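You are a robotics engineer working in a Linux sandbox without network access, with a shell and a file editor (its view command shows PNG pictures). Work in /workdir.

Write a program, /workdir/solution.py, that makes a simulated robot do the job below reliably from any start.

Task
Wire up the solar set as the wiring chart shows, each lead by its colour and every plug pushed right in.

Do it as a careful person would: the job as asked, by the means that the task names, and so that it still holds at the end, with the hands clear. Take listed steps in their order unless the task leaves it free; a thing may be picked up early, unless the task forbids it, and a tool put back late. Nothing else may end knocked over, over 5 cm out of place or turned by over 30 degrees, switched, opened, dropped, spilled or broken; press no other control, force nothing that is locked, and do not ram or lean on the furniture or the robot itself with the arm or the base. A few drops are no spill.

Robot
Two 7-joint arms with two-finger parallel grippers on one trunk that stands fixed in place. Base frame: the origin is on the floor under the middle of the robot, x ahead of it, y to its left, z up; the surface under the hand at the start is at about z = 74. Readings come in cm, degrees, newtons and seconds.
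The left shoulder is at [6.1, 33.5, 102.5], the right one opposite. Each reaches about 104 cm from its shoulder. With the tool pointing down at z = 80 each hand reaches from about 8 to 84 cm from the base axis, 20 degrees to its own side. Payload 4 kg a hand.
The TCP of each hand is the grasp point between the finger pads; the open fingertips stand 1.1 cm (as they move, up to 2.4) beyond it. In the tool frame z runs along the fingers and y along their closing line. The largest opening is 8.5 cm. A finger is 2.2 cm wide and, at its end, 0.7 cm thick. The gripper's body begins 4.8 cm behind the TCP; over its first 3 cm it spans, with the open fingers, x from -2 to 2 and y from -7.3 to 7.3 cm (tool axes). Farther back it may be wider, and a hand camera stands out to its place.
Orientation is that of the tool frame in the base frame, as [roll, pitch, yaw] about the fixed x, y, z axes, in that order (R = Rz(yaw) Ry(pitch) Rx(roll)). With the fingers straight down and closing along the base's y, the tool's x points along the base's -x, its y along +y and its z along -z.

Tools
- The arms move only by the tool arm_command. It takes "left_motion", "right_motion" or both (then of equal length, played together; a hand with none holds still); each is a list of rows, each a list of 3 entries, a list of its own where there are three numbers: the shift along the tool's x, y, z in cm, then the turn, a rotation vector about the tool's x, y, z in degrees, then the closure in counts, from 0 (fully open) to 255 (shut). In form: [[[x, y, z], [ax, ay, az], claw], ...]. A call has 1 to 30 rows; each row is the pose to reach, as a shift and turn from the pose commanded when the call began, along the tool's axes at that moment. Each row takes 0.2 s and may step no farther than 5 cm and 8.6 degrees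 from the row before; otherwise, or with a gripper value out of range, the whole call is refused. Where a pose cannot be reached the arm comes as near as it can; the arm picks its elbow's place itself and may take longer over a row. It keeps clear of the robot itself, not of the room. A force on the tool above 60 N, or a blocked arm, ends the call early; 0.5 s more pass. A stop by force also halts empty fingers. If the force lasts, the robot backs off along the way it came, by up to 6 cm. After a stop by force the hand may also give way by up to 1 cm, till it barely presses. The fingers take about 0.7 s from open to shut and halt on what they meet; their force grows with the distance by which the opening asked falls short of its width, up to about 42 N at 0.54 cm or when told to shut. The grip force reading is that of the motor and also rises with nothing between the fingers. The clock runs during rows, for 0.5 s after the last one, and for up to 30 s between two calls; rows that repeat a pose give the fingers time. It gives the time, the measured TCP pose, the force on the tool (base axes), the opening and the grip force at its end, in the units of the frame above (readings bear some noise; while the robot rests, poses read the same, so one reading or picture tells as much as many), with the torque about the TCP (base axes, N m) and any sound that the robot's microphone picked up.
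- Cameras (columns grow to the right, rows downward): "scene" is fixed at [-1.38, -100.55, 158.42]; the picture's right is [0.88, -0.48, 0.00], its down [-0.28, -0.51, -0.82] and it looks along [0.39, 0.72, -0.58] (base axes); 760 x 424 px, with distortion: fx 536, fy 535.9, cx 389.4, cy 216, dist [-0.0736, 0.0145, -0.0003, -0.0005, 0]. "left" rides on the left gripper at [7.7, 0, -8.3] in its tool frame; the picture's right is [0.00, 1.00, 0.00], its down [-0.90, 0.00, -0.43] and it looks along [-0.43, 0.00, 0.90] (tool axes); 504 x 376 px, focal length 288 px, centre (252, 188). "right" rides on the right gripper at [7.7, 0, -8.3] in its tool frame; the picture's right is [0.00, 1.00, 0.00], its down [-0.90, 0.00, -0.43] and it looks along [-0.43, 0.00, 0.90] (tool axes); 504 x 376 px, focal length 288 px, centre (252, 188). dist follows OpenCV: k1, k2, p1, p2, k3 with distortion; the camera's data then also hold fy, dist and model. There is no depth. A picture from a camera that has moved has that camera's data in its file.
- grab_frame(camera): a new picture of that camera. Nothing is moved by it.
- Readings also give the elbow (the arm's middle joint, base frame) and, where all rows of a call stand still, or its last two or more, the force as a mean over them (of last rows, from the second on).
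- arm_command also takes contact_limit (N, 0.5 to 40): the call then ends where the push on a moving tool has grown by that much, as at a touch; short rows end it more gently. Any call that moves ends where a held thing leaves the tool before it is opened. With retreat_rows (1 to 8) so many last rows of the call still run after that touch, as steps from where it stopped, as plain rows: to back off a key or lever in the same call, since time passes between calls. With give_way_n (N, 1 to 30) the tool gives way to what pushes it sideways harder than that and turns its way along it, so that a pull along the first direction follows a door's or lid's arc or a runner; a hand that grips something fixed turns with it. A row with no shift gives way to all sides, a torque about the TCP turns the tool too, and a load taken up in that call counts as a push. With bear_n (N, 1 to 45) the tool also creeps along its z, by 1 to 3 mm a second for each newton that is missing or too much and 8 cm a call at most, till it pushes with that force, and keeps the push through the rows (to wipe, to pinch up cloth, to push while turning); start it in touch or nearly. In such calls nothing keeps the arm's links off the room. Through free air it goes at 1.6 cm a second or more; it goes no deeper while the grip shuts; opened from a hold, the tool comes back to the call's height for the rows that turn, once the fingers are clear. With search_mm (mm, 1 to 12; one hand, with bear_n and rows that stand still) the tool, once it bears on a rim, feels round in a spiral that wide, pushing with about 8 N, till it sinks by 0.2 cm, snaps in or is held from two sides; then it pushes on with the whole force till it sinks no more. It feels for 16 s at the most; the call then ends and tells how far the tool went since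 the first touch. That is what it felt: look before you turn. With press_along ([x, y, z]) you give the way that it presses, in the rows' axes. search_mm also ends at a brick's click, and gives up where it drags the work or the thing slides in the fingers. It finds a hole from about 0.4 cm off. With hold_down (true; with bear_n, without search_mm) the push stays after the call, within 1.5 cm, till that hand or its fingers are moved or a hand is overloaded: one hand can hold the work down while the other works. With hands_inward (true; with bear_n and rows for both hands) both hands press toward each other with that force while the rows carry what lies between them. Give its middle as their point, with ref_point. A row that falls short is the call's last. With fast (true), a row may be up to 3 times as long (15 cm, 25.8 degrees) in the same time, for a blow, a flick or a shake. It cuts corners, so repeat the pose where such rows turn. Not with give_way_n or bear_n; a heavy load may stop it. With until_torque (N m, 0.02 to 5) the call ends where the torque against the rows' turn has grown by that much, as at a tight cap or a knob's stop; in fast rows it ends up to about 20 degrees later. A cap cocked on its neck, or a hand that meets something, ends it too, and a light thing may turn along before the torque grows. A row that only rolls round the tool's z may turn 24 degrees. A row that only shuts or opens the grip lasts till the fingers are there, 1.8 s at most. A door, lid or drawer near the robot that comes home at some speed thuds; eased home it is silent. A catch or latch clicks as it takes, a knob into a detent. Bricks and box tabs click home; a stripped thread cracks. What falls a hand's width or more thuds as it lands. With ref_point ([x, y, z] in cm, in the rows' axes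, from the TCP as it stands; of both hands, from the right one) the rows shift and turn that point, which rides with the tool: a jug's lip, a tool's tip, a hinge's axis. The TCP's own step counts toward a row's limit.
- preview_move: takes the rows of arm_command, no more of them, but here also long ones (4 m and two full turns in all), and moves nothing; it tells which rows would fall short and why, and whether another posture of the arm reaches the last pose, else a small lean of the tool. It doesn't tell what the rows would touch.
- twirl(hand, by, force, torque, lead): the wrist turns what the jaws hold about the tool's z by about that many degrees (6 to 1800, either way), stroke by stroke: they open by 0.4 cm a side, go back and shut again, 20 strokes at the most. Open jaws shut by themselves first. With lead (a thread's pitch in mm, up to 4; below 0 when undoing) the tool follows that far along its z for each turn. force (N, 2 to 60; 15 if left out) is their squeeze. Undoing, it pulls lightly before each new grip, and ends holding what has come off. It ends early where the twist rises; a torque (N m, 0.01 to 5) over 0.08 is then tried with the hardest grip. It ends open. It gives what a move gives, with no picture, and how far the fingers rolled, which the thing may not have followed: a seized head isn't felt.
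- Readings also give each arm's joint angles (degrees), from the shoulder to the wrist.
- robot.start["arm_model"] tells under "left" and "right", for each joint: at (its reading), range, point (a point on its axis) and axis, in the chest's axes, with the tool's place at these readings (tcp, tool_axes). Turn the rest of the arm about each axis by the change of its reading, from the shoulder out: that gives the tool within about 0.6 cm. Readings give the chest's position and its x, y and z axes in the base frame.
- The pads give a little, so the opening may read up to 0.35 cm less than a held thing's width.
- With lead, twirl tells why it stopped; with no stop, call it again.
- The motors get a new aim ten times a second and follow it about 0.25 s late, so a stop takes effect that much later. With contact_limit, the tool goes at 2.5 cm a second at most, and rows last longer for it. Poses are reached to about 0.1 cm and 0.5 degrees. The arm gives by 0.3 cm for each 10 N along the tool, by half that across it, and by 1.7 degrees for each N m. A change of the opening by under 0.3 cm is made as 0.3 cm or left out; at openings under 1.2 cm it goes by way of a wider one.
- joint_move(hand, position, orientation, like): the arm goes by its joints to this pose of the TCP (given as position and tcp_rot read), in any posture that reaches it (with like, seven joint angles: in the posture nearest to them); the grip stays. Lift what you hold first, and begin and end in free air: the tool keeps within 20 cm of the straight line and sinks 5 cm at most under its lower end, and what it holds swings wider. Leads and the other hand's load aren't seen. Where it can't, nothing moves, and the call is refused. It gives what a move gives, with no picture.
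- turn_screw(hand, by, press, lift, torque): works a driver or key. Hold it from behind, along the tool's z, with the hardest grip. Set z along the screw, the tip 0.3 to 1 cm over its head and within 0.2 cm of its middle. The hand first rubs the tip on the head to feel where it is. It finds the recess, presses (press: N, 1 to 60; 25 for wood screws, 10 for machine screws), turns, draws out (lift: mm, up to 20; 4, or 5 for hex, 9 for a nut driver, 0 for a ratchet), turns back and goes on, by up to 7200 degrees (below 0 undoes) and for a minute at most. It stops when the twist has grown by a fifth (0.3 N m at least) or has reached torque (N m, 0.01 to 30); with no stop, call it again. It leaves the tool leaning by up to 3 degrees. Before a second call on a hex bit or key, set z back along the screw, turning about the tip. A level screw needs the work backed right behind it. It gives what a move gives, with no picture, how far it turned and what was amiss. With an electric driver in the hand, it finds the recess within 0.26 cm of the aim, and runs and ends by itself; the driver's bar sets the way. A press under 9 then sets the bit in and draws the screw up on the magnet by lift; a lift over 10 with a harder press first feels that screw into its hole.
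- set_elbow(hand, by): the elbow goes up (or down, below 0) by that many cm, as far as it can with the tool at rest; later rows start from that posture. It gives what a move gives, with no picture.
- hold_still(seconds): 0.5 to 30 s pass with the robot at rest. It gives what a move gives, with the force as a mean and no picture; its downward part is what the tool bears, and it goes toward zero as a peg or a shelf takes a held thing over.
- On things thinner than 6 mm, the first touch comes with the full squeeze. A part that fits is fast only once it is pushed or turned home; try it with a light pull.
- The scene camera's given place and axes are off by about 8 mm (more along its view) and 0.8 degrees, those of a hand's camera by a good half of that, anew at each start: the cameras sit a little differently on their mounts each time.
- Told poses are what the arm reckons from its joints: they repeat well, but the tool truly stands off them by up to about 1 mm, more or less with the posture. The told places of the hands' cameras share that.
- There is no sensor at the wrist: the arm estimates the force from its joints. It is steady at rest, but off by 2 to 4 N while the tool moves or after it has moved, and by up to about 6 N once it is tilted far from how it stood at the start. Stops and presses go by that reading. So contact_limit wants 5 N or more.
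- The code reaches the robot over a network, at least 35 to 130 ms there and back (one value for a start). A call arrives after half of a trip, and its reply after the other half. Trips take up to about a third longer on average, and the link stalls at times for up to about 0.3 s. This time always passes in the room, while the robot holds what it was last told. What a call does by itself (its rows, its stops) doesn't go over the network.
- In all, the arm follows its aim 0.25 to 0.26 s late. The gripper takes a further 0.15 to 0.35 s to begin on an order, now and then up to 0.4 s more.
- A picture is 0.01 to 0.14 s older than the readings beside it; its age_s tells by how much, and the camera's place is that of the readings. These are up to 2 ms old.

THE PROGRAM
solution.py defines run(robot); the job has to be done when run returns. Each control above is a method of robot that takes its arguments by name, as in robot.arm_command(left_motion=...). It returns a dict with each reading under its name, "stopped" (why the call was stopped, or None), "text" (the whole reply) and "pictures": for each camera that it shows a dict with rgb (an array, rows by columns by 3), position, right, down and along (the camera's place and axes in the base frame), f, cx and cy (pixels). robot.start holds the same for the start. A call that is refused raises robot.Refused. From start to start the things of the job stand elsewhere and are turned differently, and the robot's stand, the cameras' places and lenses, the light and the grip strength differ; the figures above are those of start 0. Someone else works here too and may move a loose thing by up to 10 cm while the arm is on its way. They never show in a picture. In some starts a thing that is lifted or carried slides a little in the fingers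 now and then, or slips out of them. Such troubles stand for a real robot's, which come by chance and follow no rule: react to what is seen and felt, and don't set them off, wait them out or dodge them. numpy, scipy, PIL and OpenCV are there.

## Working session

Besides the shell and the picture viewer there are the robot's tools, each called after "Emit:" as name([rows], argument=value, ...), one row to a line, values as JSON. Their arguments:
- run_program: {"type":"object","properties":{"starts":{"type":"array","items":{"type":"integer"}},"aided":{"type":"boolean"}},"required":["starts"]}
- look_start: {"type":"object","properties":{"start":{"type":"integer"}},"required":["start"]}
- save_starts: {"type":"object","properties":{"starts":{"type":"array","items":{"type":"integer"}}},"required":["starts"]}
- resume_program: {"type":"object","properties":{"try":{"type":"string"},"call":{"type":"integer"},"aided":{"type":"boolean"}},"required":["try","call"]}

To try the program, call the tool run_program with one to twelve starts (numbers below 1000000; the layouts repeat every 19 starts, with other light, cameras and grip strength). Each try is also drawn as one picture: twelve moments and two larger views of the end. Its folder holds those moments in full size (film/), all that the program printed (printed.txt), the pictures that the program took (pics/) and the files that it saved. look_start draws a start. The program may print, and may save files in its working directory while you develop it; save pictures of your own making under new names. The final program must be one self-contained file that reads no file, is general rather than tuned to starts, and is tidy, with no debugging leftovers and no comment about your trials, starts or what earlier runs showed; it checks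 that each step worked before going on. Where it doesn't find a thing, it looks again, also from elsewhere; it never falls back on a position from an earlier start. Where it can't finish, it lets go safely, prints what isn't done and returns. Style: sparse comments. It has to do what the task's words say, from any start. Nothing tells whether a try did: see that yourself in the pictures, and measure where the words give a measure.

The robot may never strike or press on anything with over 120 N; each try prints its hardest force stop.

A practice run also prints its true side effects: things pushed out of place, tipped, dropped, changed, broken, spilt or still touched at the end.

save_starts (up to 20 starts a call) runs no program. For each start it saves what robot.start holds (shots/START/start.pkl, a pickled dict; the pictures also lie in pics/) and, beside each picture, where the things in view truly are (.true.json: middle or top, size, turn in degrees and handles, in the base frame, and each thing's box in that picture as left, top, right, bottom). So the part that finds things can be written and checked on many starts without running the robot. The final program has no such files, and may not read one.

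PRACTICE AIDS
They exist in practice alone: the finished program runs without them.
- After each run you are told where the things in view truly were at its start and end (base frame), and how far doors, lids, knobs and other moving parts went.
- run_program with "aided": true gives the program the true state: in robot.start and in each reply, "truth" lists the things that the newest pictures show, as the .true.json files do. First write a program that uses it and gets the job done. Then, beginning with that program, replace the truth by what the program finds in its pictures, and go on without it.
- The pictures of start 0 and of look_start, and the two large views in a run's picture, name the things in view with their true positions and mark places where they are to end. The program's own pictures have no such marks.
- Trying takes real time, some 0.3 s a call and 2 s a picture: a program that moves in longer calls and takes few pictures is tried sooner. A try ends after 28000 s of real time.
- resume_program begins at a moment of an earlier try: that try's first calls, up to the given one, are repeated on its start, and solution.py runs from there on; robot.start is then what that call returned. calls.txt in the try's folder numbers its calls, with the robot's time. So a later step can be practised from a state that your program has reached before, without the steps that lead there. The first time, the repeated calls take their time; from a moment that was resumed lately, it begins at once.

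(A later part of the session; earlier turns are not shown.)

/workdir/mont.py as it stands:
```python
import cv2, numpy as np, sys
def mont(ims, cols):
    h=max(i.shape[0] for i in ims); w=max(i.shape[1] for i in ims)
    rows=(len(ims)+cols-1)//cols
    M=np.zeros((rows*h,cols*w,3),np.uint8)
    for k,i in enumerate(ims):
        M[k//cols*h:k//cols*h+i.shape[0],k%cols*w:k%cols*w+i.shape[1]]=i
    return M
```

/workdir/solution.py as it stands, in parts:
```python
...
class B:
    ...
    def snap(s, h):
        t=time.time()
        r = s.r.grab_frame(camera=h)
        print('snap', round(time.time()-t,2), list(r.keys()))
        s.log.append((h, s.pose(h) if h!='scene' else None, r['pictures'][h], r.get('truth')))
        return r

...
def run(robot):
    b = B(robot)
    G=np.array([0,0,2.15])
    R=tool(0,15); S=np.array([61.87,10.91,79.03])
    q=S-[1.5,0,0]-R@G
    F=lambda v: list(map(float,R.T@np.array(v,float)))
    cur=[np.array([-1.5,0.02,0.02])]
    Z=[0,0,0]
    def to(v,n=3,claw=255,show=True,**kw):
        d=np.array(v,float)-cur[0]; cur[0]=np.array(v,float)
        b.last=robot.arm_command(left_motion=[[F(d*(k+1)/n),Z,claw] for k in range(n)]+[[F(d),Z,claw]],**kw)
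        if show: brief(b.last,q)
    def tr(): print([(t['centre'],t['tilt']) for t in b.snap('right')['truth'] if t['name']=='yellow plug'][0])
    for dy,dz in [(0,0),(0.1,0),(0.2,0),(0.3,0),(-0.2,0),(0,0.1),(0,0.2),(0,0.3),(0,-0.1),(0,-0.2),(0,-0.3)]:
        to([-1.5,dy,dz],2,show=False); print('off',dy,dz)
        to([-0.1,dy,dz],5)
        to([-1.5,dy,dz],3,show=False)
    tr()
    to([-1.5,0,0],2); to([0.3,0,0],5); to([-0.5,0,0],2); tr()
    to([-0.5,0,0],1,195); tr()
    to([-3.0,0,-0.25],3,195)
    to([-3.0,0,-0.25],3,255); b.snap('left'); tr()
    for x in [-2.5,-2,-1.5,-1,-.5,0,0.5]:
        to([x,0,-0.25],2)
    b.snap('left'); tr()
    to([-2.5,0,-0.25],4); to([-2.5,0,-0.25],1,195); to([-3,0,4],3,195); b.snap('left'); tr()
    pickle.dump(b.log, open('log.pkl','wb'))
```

Emit:
resume_program(try="004_start0", call=22, aided=true)

```text
start 0: the program ran to its end; ended at 94 s after 58 calls; force stops 0; side effects: none; picture: runs/006_start0/film.png
truly, at the start (base frame, cm): yellow lead middle [55.1, 7.5, 74.3]; yellow plug middle [53.9, 17.8, 74.6], turned 19.0 degrees; yellow plug middle [58.0, 18.8, 74.6], turned -170.0 degrees; red lead middle [53.1, -15.4, 74.5]; red plug middle [45.4, -4.7, 74.6], turned 27.0 degrees; red plug middle [49.4, -3.3, 74.6], turned 14.0 degrees; black lead middle [57.6, -46.8, 74.5]; black plug middle [54.7, -33.7, 74.6], turned -170.0 degrees; black plug middle [59.2, -34.6, 74.6], turned -172.0 degrees; white lead middle [43.1, -8.6, 74.2]; white plug middle [36.7, 2.4, 74.6], turned -164.0 degrees; white plug middle [40.5, 4.2, 74.6], turned 35.0 degrees; blue lead middle [47.0, 14.5, 74.3]; blue plug middle [46.0, 27.5, 74.6], turned 168.0 degrees; blue plug middle [50.1, 27.1, 74.6],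 turned 98.0 degrees; orange lead middle [54.3, -13.3, 74.3]
truly, at the end (base frame, cm): yellow lead middle [55.5, 7.3, 74.7]; yellow plug middle [60.1, 10.6, 78.5], turned -17.0 degrees; yellow plug middle [58.0, 18.8, 74.6], turned -172.0 degrees; red lead middle [53.1, -15.4, 74.5]; red plug middle [45.4, -4.7, 74.6], turned 27.0 degrees; red plug middle [49.4, -3.3, 74.6], turned 14.0 degrees; black lead middle [57.6, -46.8, 74.5]; black plug middle [54.7, -33.7, 74.6], turned -170.0 degrees; black plug middle [59.2, -34.6, 74.6], turned -172.0 degrees; white lead middle [43.1, -8.6, 74.2]; white plug middle [40.5, 4.2, 74.6], turned 35.0 degrees; blue lead middle [46.7, 14.6, 74.3]; blue plug middle [46.0, 27.5, 74.6], turned 171.0 degrees; blue plug middle [50.1, 27.1, 74.6], turned 161.0 degrees; orange lead middle [54.3, -13.3, 74.3]; orange plug middle [54.7, -0.5, 74.6], turned 6.0 degrees
 [179.9, 14.4, 179.9] [-6.2, 2.7, -0.3] 1.19 [] 
off 0 0.3
  t 58.2 [-0.59 -0.01  0.16] [179.9, 14.4, 179.9] [-5.3, 4.5, -0.2] 1.19 [] 
off 0 -0.1
  t 62.6 [-0.88 -0.05 -0.11] [179.8, 14.1, 179.8] [-14.0, 4.1, 3.0] 1.19 [] 
off 0 -0.2
  t 67.1 [-0.88 -0.06 -0.21] [179.8, 14.2, 179.8] [-14.2, 2.5, 4.2] 1.19 [] 
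off 0 -0.3
  t 71.4 [-0.88 -0.01 -0.29] [179.8, 14.1, 179.8] [-13.9, 3.9, 3.2] 1.19 [] 
snap 0.54 ['stopped', 'text', 'taken', 'truth', 'pictures']
([59.0, 10.8, 78.7], 89)
  t 74.0 [-1.52  0.04 -0.03] [-180.0, 15.0, 179.9] [1.4, 2.9, -1.3] 1.19 [] 
  t 75.8 [-0.67 -0.03 -0.05] [179.7, 13.9, 179.8] [-17.5, 4.0, 3.2] 1.19 [] 
  t 76.9 [-0.69 -0.02 -0.1 ] [179.9, 14.6, 179.8] [-4.3, 1.5, -1.2] 1.19 [] 
snap 0.49 ['stopped', 'text', 'taken', 'truth', 'pictures']
([59.8, 10.8, 78.9], 91)
  t 78.3 [-0.5  -0.03 -0.01] [-179.8, 15.1, 179.9] [0.3, 1.4, -1.4] 2.05 [] 
snap 0.42 ['stopped', 'text', 'taken', 'truth', 'pictures']
([59.8, 10.6, 78.8], 94)
  t 79.8 [-3.05  0.02 -0.17] [-179.8, 15.1, 179.9] [3.1, 1.7, -1.3] 2.05 [] 
  t 81.6 [-3.04  0.   -0.21] [-179.8, 15.1, 179.9] [2.0, 1.5, -0.8] 0.0 [] 
snap 0.71 ['stopped', 'text', 'taken', 'truth', 'pictures']
snap 0.38 ['stopped', 'text', 'taken', 'truth', 'pictures']
([59.8, 10.8, 78.6], 97)
  t 82.9 [-2.88 -0.02 -0.41] [-179.8, 14.6, 179.8] [-5.6, 0.9, 0.2] 0.0 [] 
  t 84.0 [-2.78 -0.1  -0.48] [-180.0, 14.1, 179.7] [-12.4, 2.0, 0.2] 0.0 [] 
  t 85.2 [-2.72 -0.16 -0.61] [179.8, 13.5, 179.7] [-19.0, 1.9, -0.2] 0.0 [] 
  t 86.4 [-2.61 -0.21 -0.83] [179.7, 12.9, 179.7] [-24.0, 2.8, -1.2] 0.0 [] 
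  t 87.5 [-2.5  -0.25 -1.08] [179.7, 12.3, 179.5] [-27.1, 2.4, 1.0] 0.0 [] 
  t 88.7 [-2.26 -0.25 -1.65] [179.6, 11.6, 179.4] [-29.7, 0.8, -4.6] 0.0 [] 
  t 89.9 [-1.98 -0.25 -2.05] [179.5, 11.1, 179.3] [-30.9, -0.4, -7.7] 0.0 [] 
snap 0.44 ['stopped', 'text', 'taken', 'truth', 'pictures']
snap 0.38 ['stopped', 'text', 'taken', 'truth', 'pictures']
([60.5, 10.6, 77.6], 136)
  t 91.5 [-2.49 -0.01 -0.25] [180.0, 15.1, -179.9] [1.0, 2.2, 0.0] 0.0 ['stopped in row 5 (left hand): the held thing left the tool; the commanded pose is now the measured one'] ['stopped', 'text', 't', 'stopped in row 5 (left hand)', 'truth', 'pictures']
  t 92.9 [-2.5  -0.02 -0.25] [180.0, 15.1, -179.9] [1.1, 2.2, 0.0] 2.01 [] 
  t 94.3 [-3.01  0.    4.02] [180.0, 15.1, -179.9] [0.6, 2.0, -1.5] 2.01 [] 
snap 0.62 ['stopped', 'text', 'taken', 'truth', 'pictures']
snap 0.51 ['stopped', 'text', 'taken', 'truth', 'pictures']
([60.1, 10.6, 78.5], 104)
```

```bash
cd /workdir; grep -v '^snap\|^{} ' runs/006_start0/printed.txt | cut -c1-230 | head -52; python3 -c "
from mont import *
import pickle
L=pickle.load(open('runs/006_start0/log.pkl','rb'))
ims=[cv2.resize(l[2]['rgb'][::-1,::-1,::-1][20:260,130:370],None,fx=2,fy=2,interpolation=cv2.INTER_CUBIC) for l in L[3:]]
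cv2.imwrite('view/a.png',mont(ims[::2],3))
"
```

```text
off 0 0
  t 28.2 [-0.58 -0.02 -0.05] [179.9, 14.5, 179.8] [-6.9, 2.7, 1.2] 1.19 [] 
off 0.1 0
  t 32.5 [-0.57 -0.02 -0.02] [179.9, 14.5, 179.7] [-10.1, 1.9, 2.5] 1.19 [] 
off 0.2 0
  t 36.8 [-0.57  0.01 -0.04] [180.0, 14.6, 179.6] [-7.0, 1.8, 0.4] 1.19 [] 
off 0.3 0
  t 41.1 [-0.6   0.03 -0.02] [-179.9, 14.5, 179.5] [-8.2, -0.5, -1.1] 1.19 [] 
off -0.2 0
  t 45.4 [-0.76 -0.14 -0.02] [179.7, 14.3, 179.7] [-10.8, 3.7, 2.0] 1.19 [] 
off 0 0.1
  t 49.7 [-0.57 -0.02  0.  ] [179.9, 14.4, 179.7] [-7.5, 3.0, 0.5] 1.19 [] 
off 0 0.2
  t 54.0 [-0.58 -0.02  0.11] [179.9, 14.4, 179.9] [-6.2, 2.7, -0.3] 1.19 [] 
off 0 0.3
  t 58.2 [-0.59 -0.01  0.16] [179.9, 14.4, 179.9] [-5.3, 4.5, -0.2] 1.19 [] 
off 0 -0.1
  t 62.6 [-0.88 -0.05 -0.11] [179.8, 14.1, 179.8] [-14.0, 4.1, 3.0] 1.19 [] 
off 0 -0.2
  t 67.1 [-0.88 -0.06 -0.21] [179.8, 14.2, 179.8] [-14.2, 2.5, 4.2] 1.19 [] 
off 0 -0.3
  t 71.4 [-0.88 -0.01 -0.29] [179.8, 14.1, 179.8] [-13.9, 3.9, 3.2] 1.19 [] 
([59.0, 10.8, 78.7], 89)
  t 74.0 [-1.52  0.04 -0.03] [-180.0, 15.0, 179.9] [1.4, 2.9, -1.3] 1.19 [] 
  t 75.8 [-0.67 -0.03 -0.05] [179.7, 13.9, 179.8] [-17.5, 4.0, 3.2] 1.19 [] 
  t 76.9 [-0.69 -0.02 -0.1 ] [179.9, 14.6, 179.8] [-4.3, 1.5, -1.2] 1.19 [] 
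([59.8, 10.8, 78.9], 91)
  t 78.3 [-0.5  -0.03 -0.01] [-179.8, 15.1, 179.9] [0.3, 1.4, -1.4] 2.05 [] 
([59.8, 10.6, 78.8], 94)
  t 79.8 [-3.05  0.02 -0.17] [-179.8, 15.1, 179.9] [3.1, 1.7, -1.3] 2.05 [] 
  t 81.6 [-3.04  0.   -0.21] [-179.8, 15.1, 179.9] [2.0, 1.5, -0.8] 0.0 [] 
([59.8, 10.8, 78.6], 97)
  t 82.9 [-2.88 -0.02 -0.41] [-179.8, 14.6, 179.8] [-5.6, 0.9, 0.2] 0.0 [] 
  t 84.0 [-2.78 -0.1  -0.48] [-180.0, 14.1, 179.7] [-12.4, 2.0, 0.2] 0.0 [] 
  t 85.2 [-2.72 -0.16 -0.61] [179.8, 13.5, 179.7] [-19.0, 1.9, -0.2] 0.0 [] 
  t 86.4 [-2.61 -0.21 -0.83] [179.7, 12.9, 179.7] [-24.0, 2.8, -1.2] 0.0 [] 
  t 87.5 [-2.5  -0.25 -1.08] [179.7, 12.3, 179.5] [-27.1, 2.4, 1.0] 0.0 [] 
  t 88.7 [-2.26 -0.25 -1.65] [179.6, 11.6, 179.4] [-29.7, 0.8, -4.6] 0.0 [] 
  t 89.9 [-1.98 -0.25 -2.05] [179.5, 11.1, 179.3] [-30.9, -0.4, -7.7] 0.0 [] 
([60.5, 10.6, 77.6], 136)
  t 91.5 [-2.49 -0.01 -0.25] [180.0, 15.1, -179.9] [1.0, 2.2, 0.0] 0.0 ['stopped in row 5 (left hand): the held thing left the tool; the commanded pose is now the measured one'] ['stopped', 'text', 't', 'stopped in row 5 (left han
  t 92.9 [-2.5  -0.02 -0.25] [180.0, 15.1, -179.9] [1.1, 2.2, 0.0] 2.01 [] 
  t 94.3 [-3.01  0.    4.02] [180.0, 15.1, -179.9] [0.6, 2.0, -1.5] 2.01 [] 
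([60.1, 10.6, 78.5], 104)
```

```bash
cd /workdir; python3 - <<'E'
s=open('solution.py').read()
s=s[:s.index("    for dy,dz in")]
open('base2.py','w').write(s)
E
cat base2.py > solution.py; cat >> solution.py <<'E'
    to([0.3,0,0],5); to([-0.4,0,0],2); tr()
    to([-0.4,0,0],1,195); tr()
    to([-3.0,0,-0.7],3,195)
    to([-3.0,0,-0.7],4,255); b.snap('left'); tr()
    for x in [-2.5,-2,-1.5,-1,-.5,0,0.5,1.0]:
        to([x,0,-0.7],2)
    b.snap('left'); tr()
    to([-2.5,0,-0.7],4); to([-2.5,0,-0.7],1,195); to([-3,0,4],3,195); b.snap('left'); tr()
    to([-3,0,4],10,195); tr()
    pickle.dump(b.log, open('log.pkl','wb'))
E
```

```text
(no output)
```

Emit:
resume_program(try="004_start0", call=22, aided=true)

```text
start 0: the program ran to its end; ended at 50 s after 26 calls; force stops 0; side effects: none; picture: runs/007_start0/film.png
truly, at the start (base frame, cm): yellow lead middle [55.1, 7.5, 74.3]; yellow plug middle [53.9, 17.8, 74.6], turned 19.0 degrees; yellow plug middle [58.0, 18.8, 74.6], turned -170.0 degrees; red lead middle [53.1, -15.4, 74.5]; red plug middle [45.4, -4.7, 74.6], turned 27.0 degrees; red plug middle [49.4, -3.3, 74.6], turned 14.0 degrees; black lead middle [57.6, -46.8, 74.5]; black plug middle [54.7, -33.7, 74.6], turned -170.0 degrees; black plug middle [59.2, -34.6, 74.6], turned -172.0 degrees; white lead middle [43.1, -8.6, 74.2]; white plug middle [36.7, 2.4, 74.6], turned -164.0 degrees; white plug middle [40.5, 4.2, 74.6], turned 35.0 degrees; blue lead middle [47.0, 14.5, 74.3]; blue plug middle [46.0, 27.5, 74.6], turned 168.0 degrees; blue plug middle [50.1, 27.1, 74.6], turned 98.0 degrees; orange lead middle [54.3, -13.3, 74.3]
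truly, at the end (base frame, cm): yellow lead middle [55.6, 7.4, 75.0]; yellow plug middle [60.2, 10.8, 79.1], turned -117.0 degrees; yellow plug middle [58.0, 18.8, 74.6], turned -169.0 degrees; red lead middle [53.1, -15.4, 74.5]; red plug middle [45.4, -4.7, 74.6], turned 27.0 degrees; red plug middle [49.4, -3.3, 74.6], turned 14.0 degrees; black lead middle [57.6, -46.8, 74.5]; black plug middle [54.7, -33.7, 74.6], turned -170.0 degrees; black plug middle [59.2, -34.6, 74.6], turned -172.0 degrees; white lead middle [43.1, -8.6, 74.2]; white plug middle [40.5, 4.2, 74.6], turned 35.0 degrees; blue lead middle [47.0, 14.5, 74.3]; blue plug middle [46.0, 27.5, 74.6], turned 168.0 degrees; blue plug middle [50.1, 27.1, 74.6], turned 81.0 degrees; orange lead middle [54.3, -13.3, 74.3]; orange plug middle [54.7, -0.5, 74.6], turned 6.0 degrees
  t 27.1 [-0.45 -0.02 -0.06] [179.8, 14.3, 179.7] [-13.6, 3.2, 2.3] 1.19 [] 
  t 28.2 [-0.46 -0.01 -0.08] [-180.0, 14.8, 179.9] [-2.1, 2.4, -4.2] 1.19 [] 
snap 0.52 ['stopped', 'text', 'taken', 'truth', 'pictures']
([60.1, 10.8, 79.0], 90)
  t 29.6 [-0.4  -0.05  0.02] [-180.0, 14.8, 179.9] [1.3, 2.5, -0.4] 2.05 [] 
snap 0.74 ['stopped', 'text', 'taken', 'truth', 'pictures']
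([60.1, 10.8, 79.0], 90)
  t 31.1 [-3.02  0.02 -0.67] [-180.0, 14.8, 179.9] [1.6, 2.9, -1.4] 2.05 [] 
  t 33.2 [-3.01  0.   -0.68] [-180.0, 14.8, 179.8] [1.8, 2.2, -1.2] 0.69 [] 
snap 0.52 ['stopped', 'text', 'taken', 'truth', 'pictures']
snap 0.5 ['stopped', 'text', 'taken', 'truth', 'pictures']
([60.1, 10.8, 79.0], 90)
  t 34.5 [-2.99 -0.05 -0.75] [179.8, 14.4, 179.8] [-6.4, 2.9, 1.0] 0.69 [] 
  t 35.7 [-2.94 -0.08 -0.97] [179.8, 13.8, 179.7] [-13.7, 2.3, 1.3] 0.69 [] 
  t 36.9 [-2.85 -0.12 -1.16] [179.7, 13.3, 179.6] [-19.6, 3.3, -0.8] 0.69 [] 
  t 38.0 [-2.79 -0.13 -1.26] [179.6, 12.9, 179.6] [-26.2, 3.1, 0.1] 0.69 [] 
  t 39.2 [-2.64 -0.13 -1.34] [179.5, 12.4, 179.6] [-32.8, 2.1, 2.3] 0.69 [] 
  t 40.5 [-2.36 -0.13 -1.42] [179.4, 12.2, 179.4] [-35.1, 3.4, 1.4] 0.76 [] 
  t 41.6 [-2.24 -0.14 -1.49] [179.3, 11.8, 179.4] [-42.2, 5.0, 3.0] 0.76 [] 
  t 42.8 [-2.22 -0.15 -1.49] [179.1, 11.3, 179.3] [-47.9, 4.6, 5.1] 0.76 [] 
snap 0.47 ['stopped', 'text', 'taken', 'truth', 'pictures']
snap 0.38 ['stopped', 'text', 'taken', 'truth', 'pictures']
([60.2, 10.7, 78.6], 101)
  t 44.5 [-2.38  0.03 -0.91] [180.0, 14.7, -180.0] [3.6, 2.9, -1.4] 0.76 [] 
  t 45.9 [-2.52 -0.04 -0.69] [-180.0, 14.8, -180.0] [1.7, 3.2, -1.7] 2.01 [] 
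  t 47.2 [-3.03 -0.01  4.01] [-180.0, 14.8, -180.0] [1.3, 1.2, -2.6] 2.01 [] 
snap 0.57 ['stopped', 'text', 'taken', 'truth', 'pictures']
snap 0.31 ['stopped', 'text', 'taken', 'truth', 'pictures']
([60.2, 10.8, 79.1], 88)
  t 50.2 [-3.03 -0.01  3.99] [-180.0, 14.8, -180.0] [1.4, 1.1, -2.6] 2.01 [] 
snap 0.38 ['stopped', 'text', 'taken', 'truth', 'pictures']
([60.2, 10.8, 79.1], 88)
```

```bash
cd /workdir; python3 -c "
from mont import *
import pickle
L=pickle.load(open('runs/007_start0/log.pkl','rb'))
ims=[cv2.resize(l[2]['rgb'][::-1,::-1,::-1][60:220,170:330],None,fx=2.5,fy=2.5,interpolation=cv2.INTER_CUBIC) for l in L if l[0]=='left']
cv2.imwrite('view/a.png',mont(ims,3))
"
```

```text
(no output)
```

View /workdir/view/a.png

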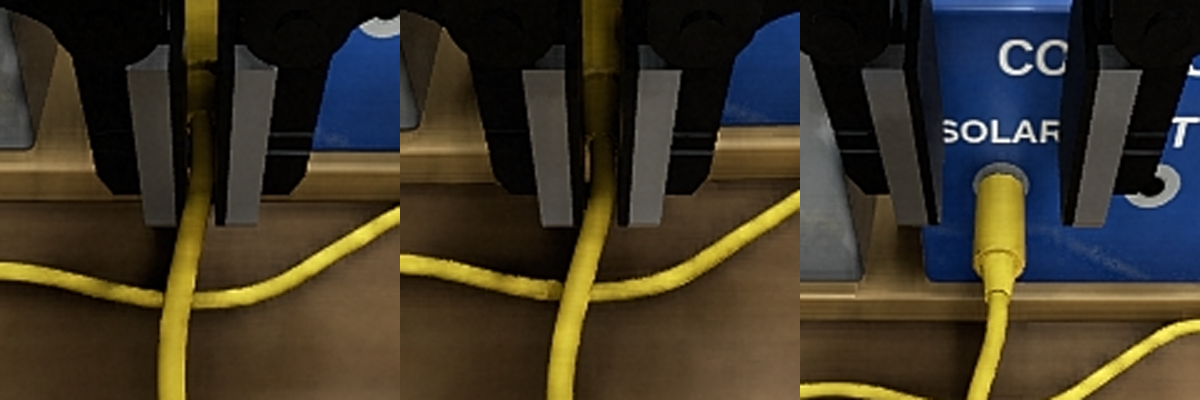

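```bash
cd /workdir; df -h . /tmp | head; free -g | head -2; cat > t_board.py <<'E'
import pickle, numpy as np, cv2, time
from scipy import ndimage as ndi
from mont import mont
OFF=np.array([0,11.5,20.2,24,27.8,35,41.8,45.3,48.8,52.3,55.8,62.5,70.5,78.5])
def C(p): return np.array([p['right'],p['down'],p['along']]).T
def holes(pic,z=79):
    g=cv2.GaussianBlur(pic['rgb'].min(2).astype(np.float32),(0,0),0.7)
    v,u=np.nonzero((g==ndi.minimum_filter(g,3))&(ndi.maximum_filter(g,9)>g+30))
    d=np.c_[(u-251.5)/pic['f'],(v-187.5)/pic['f'],np.ones(len(u))]@C(pic).T
    t=(z-pic['position'][2])/np.minimum(d[:,2],-1e-3)
    k=t<75; u,v,d,t=u[k],v[k],d[k],t[k]
    a=np.arange(12)*np.pi/6; r=np.linspace(0.2,0.65,6)[:,None,None]*(pic['f']/t)[None,None,:]
    ring=ndi.map_coordinates(g,[v+r*np.sin(a)[:,None],u+r*np.cos(a)[:,None]],order=1).max(0)
    rise=ring.min(0)-g[v,u]
    k=(rise>22)&(rise>0.4*(ring.max(0)-g[v,u]))
    return (pic['position']+d*t[:,None])[k,:2]
def coarse(pics):
    pts=np.concatenate([holes(p) for p in pics])
    best=(0,)
    from scipy.spatial import cKDTree
    tree=cKDTree(pts)
    for yaw in np.radians(np.arange(-90,90,1.0)):
        row=OFF[:,None]*[np.sin(yaw),-np.cos(yaw)]
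        org=(pts[:,None]-row[[1,3,5,8,11]]).reshape(-1,2)
        dist=tree.query(org[:,None]+row,distance_upper_bound=3)[0]
        sc=np.exp(-(dist/1.2)**2).sum(1); i=sc.argmax()
        if sc[i]>best[0]: best=(sc[i],np.degrees(yaw),org[i])
    return best,len(pts)
if __name__=='__main__':
    out={}
    for k in range(19):
        s=pickle.load(open(f'shots/{k}/start.pkl','rb')); t=time.time()
        out[k]=coarse([s['pictures']['left'],s['pictures']['right']]); print(k,out[k],round(time.time()-t,2))
    L=[l for l in pickle.load(open('runs/003_start0/log.pkl','rb')) if l[0]!='other'][:22]
    for i in range(22): print(i,coarse([L[i][2]]))
    print(coarse([L[0][2],L[16][2]]))
    pickle.dump(out,open('coarse.pkl','wb'))
E
python3 t_board.py
```

```text
Filesystem      Size  Used Avail Use% Mounted on
/dev/vda        252G  1.6G   80G   2% /
/dev/vda        252G  1.6G   80G   2% /
               total        used        free      shared  buff/cache   available
Mem:               3           0           3           0           0           3
0 ((np.float64(9.371832368315781), np.float64(-1.0), array([62.69401618, 31.14725018])), 40) 0.13
1 ((np.float64(9.852815100262308), np.float64(-2.0), array([73.38872385, 30.87220629])), 31) 0.09
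2 ((np.float64(8.608464846780285), np.float64(0.0), array([66.59482998, 26.26729561])), 24) 0.07
3 ((np.float64(8.244483897365223), np.float64(-46.0), array([ 87.4323721 , -21.99864888])), 38) 0.1
4 ((np.float64(11.194236617015877), np.float64(-1.0), array([73.16585466, 30.83141777])), 30) 0.08
5 ((np.float64(9.621974610937864), np.float64(0.0), array([72.15334697, 36.32901066])), 19) 0.06
6 ((np.float64(10.461358039492252), np.float64(1.0), array([70.31929681, 45.26323668])), 31) 0.08
7 ((np.float64(7.538889769141406), np.float64(0.0), array([66.58436383, 35.55938787])), 18) 0.06
8 ((np.float64(10.488223137144011), np.float64(1.0), array([66.87195879, 26.427531  ])), 41) 0.1
9 ((np.float64(7.501199866063712), np.float64(0.0), array([56.57820056, 45.84914137])), 49) 0.12
10 ((np.float64(5.717672494885446), np.float64(-1.0), array([57.40555211, 25.84336285])), 45) 0.11
11 ((np.float64(5.695594925823322), np.float64(0.0), array([62.06455098, 45.50291855])), 50) 0.13
12 ((np.float64(12.366579788418914), np.float64(-1.0), array([67.93995427, 45.87462209])), 44) 0.11
13 ((np.float64(9.658559363874557), np.float64(-1.0), array([71.83676839, 35.95532065])), 28) 0.08
14 ((np.float64(8.756848881062615), np.float64(0.0), array([67.87947149, 31.50433076])), 22) 0.07
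15 ((np.float64(9.9176784517106), np.float64(1.0), array([71.54202219, 35.86026321])), 33) 0.09
16 ((np.float64(8.873866212333791), np.float64(0.0), array([61.72707625, 36.06983678])), 44) 0.11
17 ((np.float64(10.919166219139539), np.float64(0.0), array([66.38987923, 31.65064165])), 29) 0.08
18 ((np.float64(6.86790650700623), np.float64(-1.0), array([67.31669051, 30.93842306])), 21) 0.07
0 ((np.float64(4.965412680705028), np.float64(0.0), array([61.80846913, 31.0937651 ])), 27)
1 ((np.float64(4.8956800857092), np.float64(0.0), array([61.85994594, 30.92045022])), 42)
2 ((np.float64(4.05561902473397), np.float64(59.99999999999999), array([26.98740361, 34.31610726])), 45)
3 ((np.float64(7.526333342655144), np.float64(0.0), array([61.86814496, 31.09847476])), 61)
4 ((np.float64(8.235350706976327), np.float64(0.0), array([61.95561827, 30.98703711])), 77)
5 ((np.float64(9.53716088479739), np.float64(0.0), array([61.984622  , 31.07325199])), 69)
6 ((np.float64(8.422141280156726), np.float64(0.0), array([61.92103193, 31.09543337])), 90)
7 ((np.float64(8.32636967271244), np.float64(0.0), array([62.02129341, 30.92813684])), 93)
8 ((np.float64(7.967583194973548), np.float64(0.0), array([62.09876789, 31.19115422])), 57)
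9 ((np.float64(5.83765861505452), np.float64(0.0), array([61.94131529, 31.05082831])), 39)
10 ((np.float64(10.598185123532286), np.float64(0.0), array([62.08972394, 31.07928467])), 62)
11 ((np.float64(4.973722250032581), np.float64(0.0), array([60.74143951, 31.09153382])), 26)
12 ((np.float64(5.038751926575366), np.float64(11.0), array([60.38314111, -1.76288939])), 42)
13 ((np.float64(4.751475876424411), np.float64(0.0), array([61.39201548, 31.62793232])), 41)
14 ((np.float64(7.676804412139534), np.float64(0.0), array([60.88827361, 31.00839355])), 34)
15 ((np.float64(8.619089792514028), np.float64(0.0), array([61.3167752 , 30.57588433])), 36)
16 ((np.float64(10.593700742357228), np.float64(0.0), array([60.92878797, 31.05320202])), 55)
17 ((np.float64(7.688649293597042), np.float64(0.0), array([60.9819503 , 31.03471137])), 60)
18 ((np.float64(8.603205586090665), np.float64(0.0), array([61.27074742, 30.69176888])), 38)
19 ((np.float64(8.602855126957415), np.float64(0.0), array([61.1224521 , 31.33927319])), 67)
20 ((np.float64(3.0004339058814455), np.float64(-8.0), array([66.6316967 , -4.78744064])), 16)
21 ((np.float64(6.712452871812646), np.float64(0.0), array([61.37782265, 30.95396386])), 41)
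((np.float64(12.197232715155835), np.float64(-1.0), array([62.0091718 , 31.09201359])), 82)
```

```bash
cd /workdir; cat > t_room.py <<'E'
from geo import *
co=pickle.load(open('coarse.pkl','rb'))
ims=[]
for k in [0,2,3,6,8,9,10,11,15]:
    s=pickle.load(open(f'shots/{k}/start.pkl','rb')); (_,yaw,org),_=co[k]; yaw=np.radians(yaw)
    p=s['pictures']['scene']
    U=np.array([np.sin(yaw),-np.cos(yaw),0]); V=-np.array([np.cos(yaw),np.sin(yaw),0])
    res=0.25
    a,b=np.meshgrid(np.arange(-45,120,res),np.arange(-50,50,res))
    P=np.r_[org,74]+a[...,None]*U+b[...,None]*V
    q=(P-p['position'])@C(p); xy=q[...,:2]/q[...,2:]; r2=(xy**2).sum(-1,keepdims=True); xy=xy*(1+p['dist'][0]*r2+p['dist'][1]*r2**2)
    uv=(xy*p['f']+[p['cx'],p['cy']]).astype(np.float32)
    im=cv2.remap(p['rgb'],uv[...,0],uv[...,1],cv2.INTER_CUBIC)[:,:,::-1].copy()
    for u in range(-40,120,10):
        x=int((u+45)/res); im[::4,x]=(255,0,255); cv2.putText(im,str(u),(x+2,12),0,.4,(0,255,255))
    for v in range(-40,50,10):
        y=int((v+50)/res); im[y,::4]=(255,0,255); cv2.putText(im,str(v),(2,y),0,.4,(0,255,255))
    cv2.putText(im,str(k),(30,50),0,1,(0,255,255),2)
    ims.append(im)
cv2.imwrite('view/a.png',mont(ims,3))
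E
python3 t_room.py
```

```text
(no output)
```

View /workdir/view/a.png

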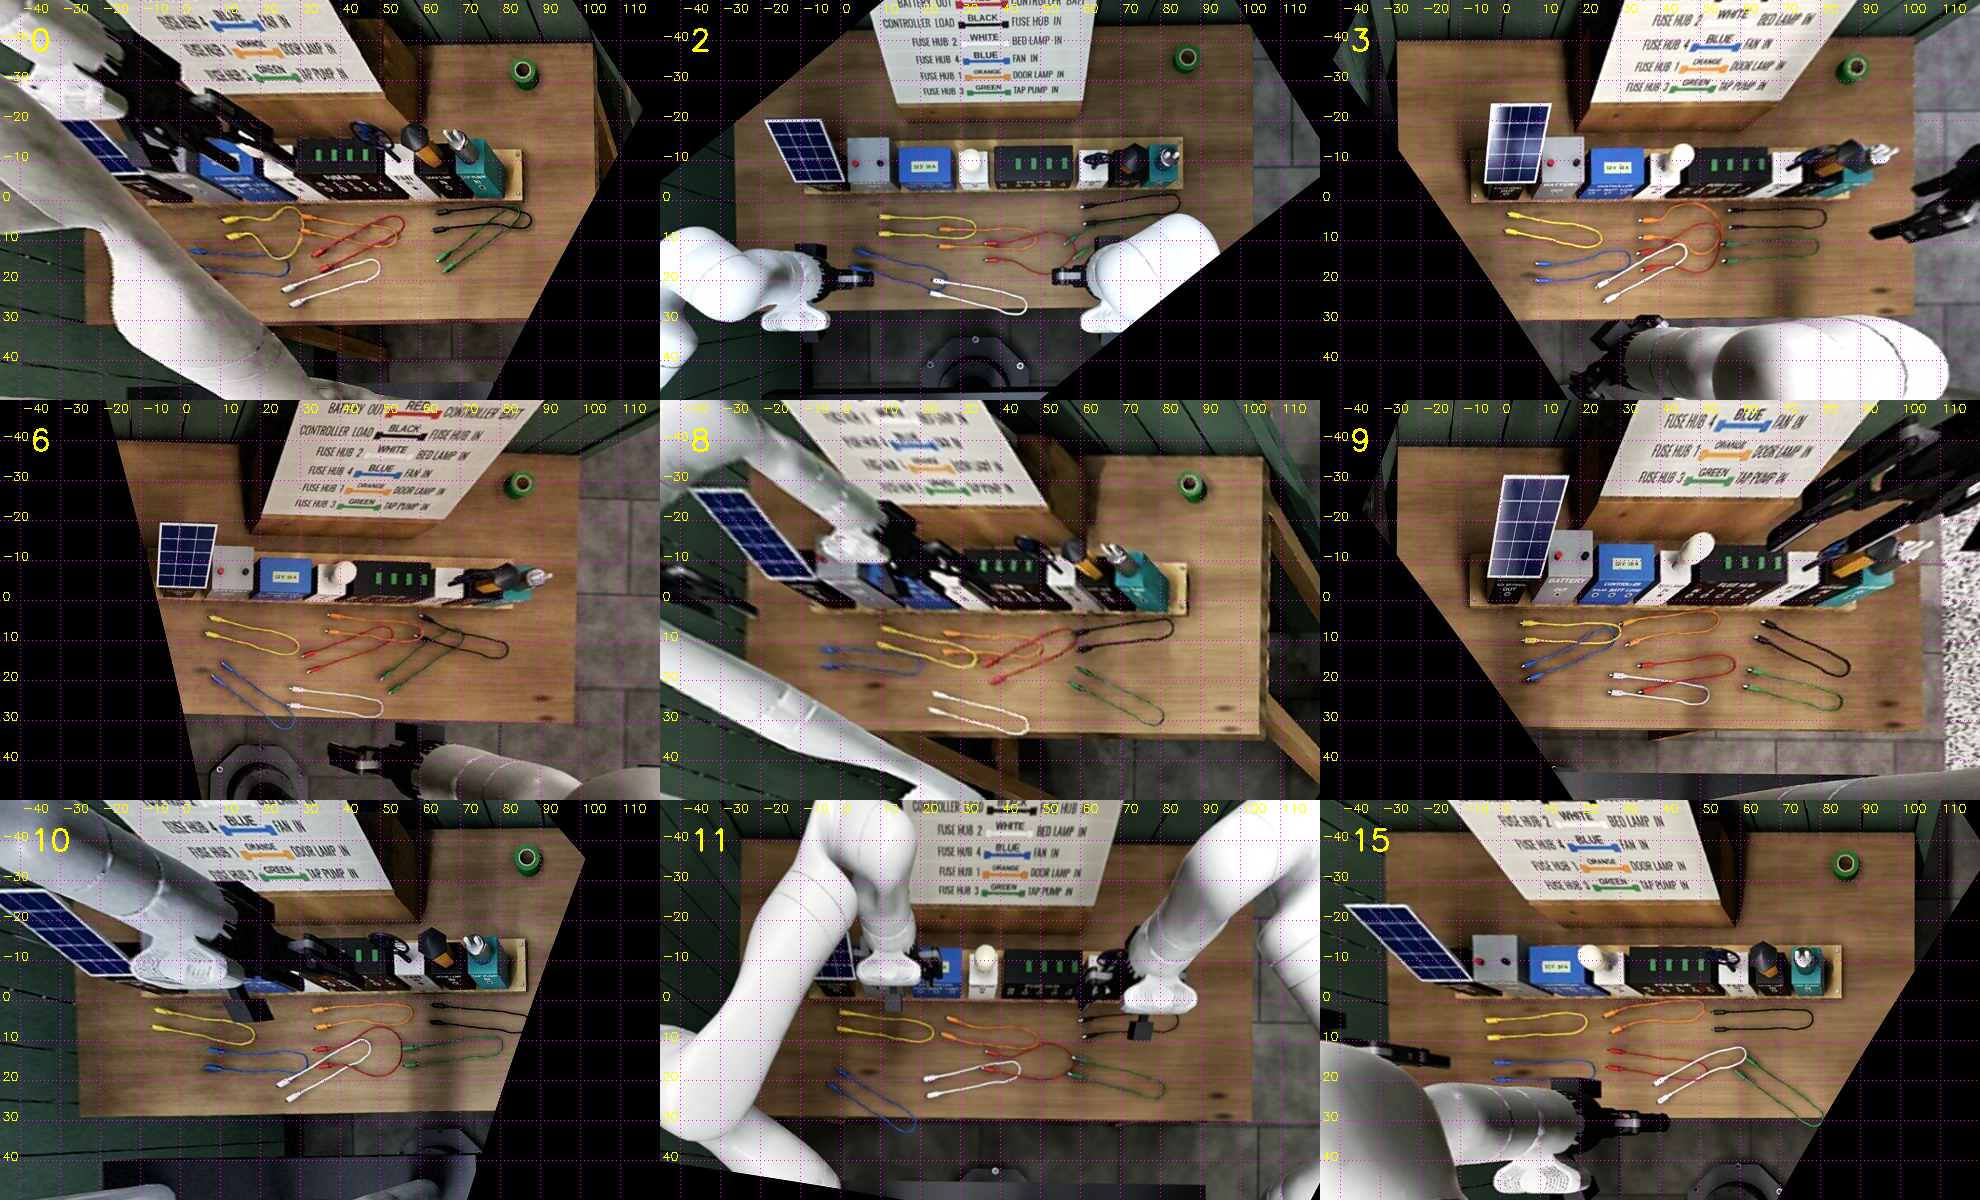

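```bash
cd /workdir; cat > t_col.py <<'E'
from geo import *
import json
co=pickle.load(open('coarse.pkl','rb'))
rows={}
H=np.zeros((500,500))
for k in range(19):
    s=pickle.load(open(f'shots/{k}/start.pkl','rb')); (_,yaw,org),_=co[k]; yaw=np.radians(yaw)
    for c in ['left','right']:
        p=s['pictures'][c]
        v,u=np.mgrid[:376,:504]; d=np.stack([(u-251.5)/p['f'],(v-187.5)/p['f'],1+0*u],-1)@C(p).T
        X=p['position']+d*((74.4-p['position'][2])/d[...,2:])
        x=(X[...,:2]-org)@[np.cos(yaw),np.sin(yaw)]; y=(X[...,:2]-org)@[-np.sin(yaw),np.cos(yaw)]
        m=(x<-3)&(x>-28)&(y<24)&(y>-98)&(v<235)
        g=np.log(cv2.GaussianBlur(p['rgb'].astype(np.float32),(0,0),0.8)+15)
        t=np.median(g[m],0); h=g-t
        F=np.stack([h[...,0]-h[...,1],h[...,2]-h[...,1],h.mean(2)],-1)
        H+=np.histogram2d(F[m][:,1],F[m][:,0],bins=500,range=[[-2,2],[-2,2]])[0]
        if k<19 and c=='left': print(k,(np.exp(t)-15).round(),np.percentile(F[m],[16,84],axis=0).round(2).tolist())
        for th in json.load(open(f'shots/{k}/pics/000_{c}.true.json'))['things']:
            if 'plug' in th['name'] and 'box' in th:
                a,b,cc,dd=th['box']; uu,vv=(a+cc)//2,(b+dd)//2
                if 3<uu<500 and 3<vv<235: rows.setdefault(th['name'],[]).append(np.median(F[vv-2:vv+2,uu-3:uu+3].reshape(-1,3),0))
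np.set_printoptions(precision=2,suppress=True)
for n,r in rows.items(): print(n,len(r),'\n',np.percentile(r,[2,15,50,85,98],axis=0).T)
im=cv2.applyColorMap(np.clip(np.log1p(H)*35,0,255).astype(np.uint8),cv2.COLORMAP_JET)
im=cv2.resize(im,None,fx=2,fy=2)
for t in np.arange(-1.5,2,.5):
    x=int((t+2)*250); im[::4,x]=255; im[x,::4]=255; cv2.putText(im,str(t),(x,15),0,.5,(255,255,255)); cv2.putText(im,str(t),(0,x),0,.5,(255,255,255))
cv2.imwrite('view/a.png',im)
E
python3 t_col.py
```

```text
0 [145. 116.  84.] [[-0.05, -0.07, -0.23], [0.02, 0.03, 0.22]]
1 [153. 125. 103.] [[-0.05, -0.07, -0.21], [0.01, 0.02, 0.22]]
2 [133. 110.  81.] [[-0.04, -0.05, -0.18], [0.01, 0.04, 0.2]]
3 [140. 114.  83.] [[-0.03, -0.06, -0.18], [0.03, 0.0, 0.13]]
4 [135. 105.  75.] [[-0.06, -0.06, -0.21], [0.02, 0.02, 0.21]]
5 [136. 106.  72.] [[-0.05, -0.05, -0.22], [0.02, 0.02, 0.16]]
6 [188. 140.  94.] [[-0.06, -0.05, -0.17], [0.04, 0.04, 0.16]]
7 [153. 119.  86.] [[-0.05, -0.06, -0.23], [0.02, 0.03, 0.18]]
8 [168. 120.  80.] [[-0.06, -0.04, -0.2], [0.02, 0.04, 0.21]]
9 [147. 112.  77.] [[-0.07, -0.05, -0.25], [0.04, 0.06, 0.19]]
10 [126. 102.  81.] [[-0.05, -0.07, -0.2], [0.02, 0.03, 0.19]]
11 [153. 120.  87.] [[-0.06, -0.07, -0.32], [0.03, 0.05, 0.2]]
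12 [137. 106.  80.] [[-0.07, -0.06, -0.25], [0.01, 0.04, 0.21]]
13 [148. 114.  81.] [[-0.06, -0.06, -0.22], [0.02, 0.02, 0.19]]
14 [153. 119.  85.] [[-0.05, -0.06, -0.19], [0.02, 0.03, 0.18]]
15 [155. 119.  80.] [[-0.06, -0.06, -0.2], [0.02, 0.04, 0.19]]
16 [139. 106.  69.] [[-0.05, -0.08, -0.23], [0.02, 0.04, 0.19]]
17 [140. 107.  75.] [[-0.06, -0.06, -0.2], [0.02, 0.03, 0.21]]
18 [161. 118.  80.] [[-0.05, -0.06, -0.22], [0.02, 0.04, 0.16]]
yellow plug 32 
 [[-0.25 -0.2  -0.16 -0.13 -0.1 ]
 [-0.65 -0.6  -0.44 -0.35 -0.31]
 [ 0.14  0.31  0.41  0.5   0.54]]
red plug 76 
 [[ 0.46  0.59  0.75  0.87  0.92]
 [ 0.25  0.29  0.31  0.32  0.33]
 [-0.44 -0.2  -0.08  0.03  0.09]]
white plug 64 
 [[-0.3  -0.25 -0.22 -0.19 -0.18]
 [ 0.18  0.26  0.3   0.33  0.35]
 [ 0.52  0.6   0.72  0.78  0.81]]
blue plug 40 
 [[-0.78 -0.71 -0.66 -0.59 -0.55]
 [ 0.69  0.72  0.78  0.82  0.86]
 [-0.3  -0.12  0.01  0.09  0.16]]
black plug 46 
 [[-0.24 -0.22 -0.19 -0.17 -0.1 ]
 [ 0.22  0.26  0.3   0.33  0.35]
 [-1.3  -1.09 -0.86 -0.49 -0.19]]
```

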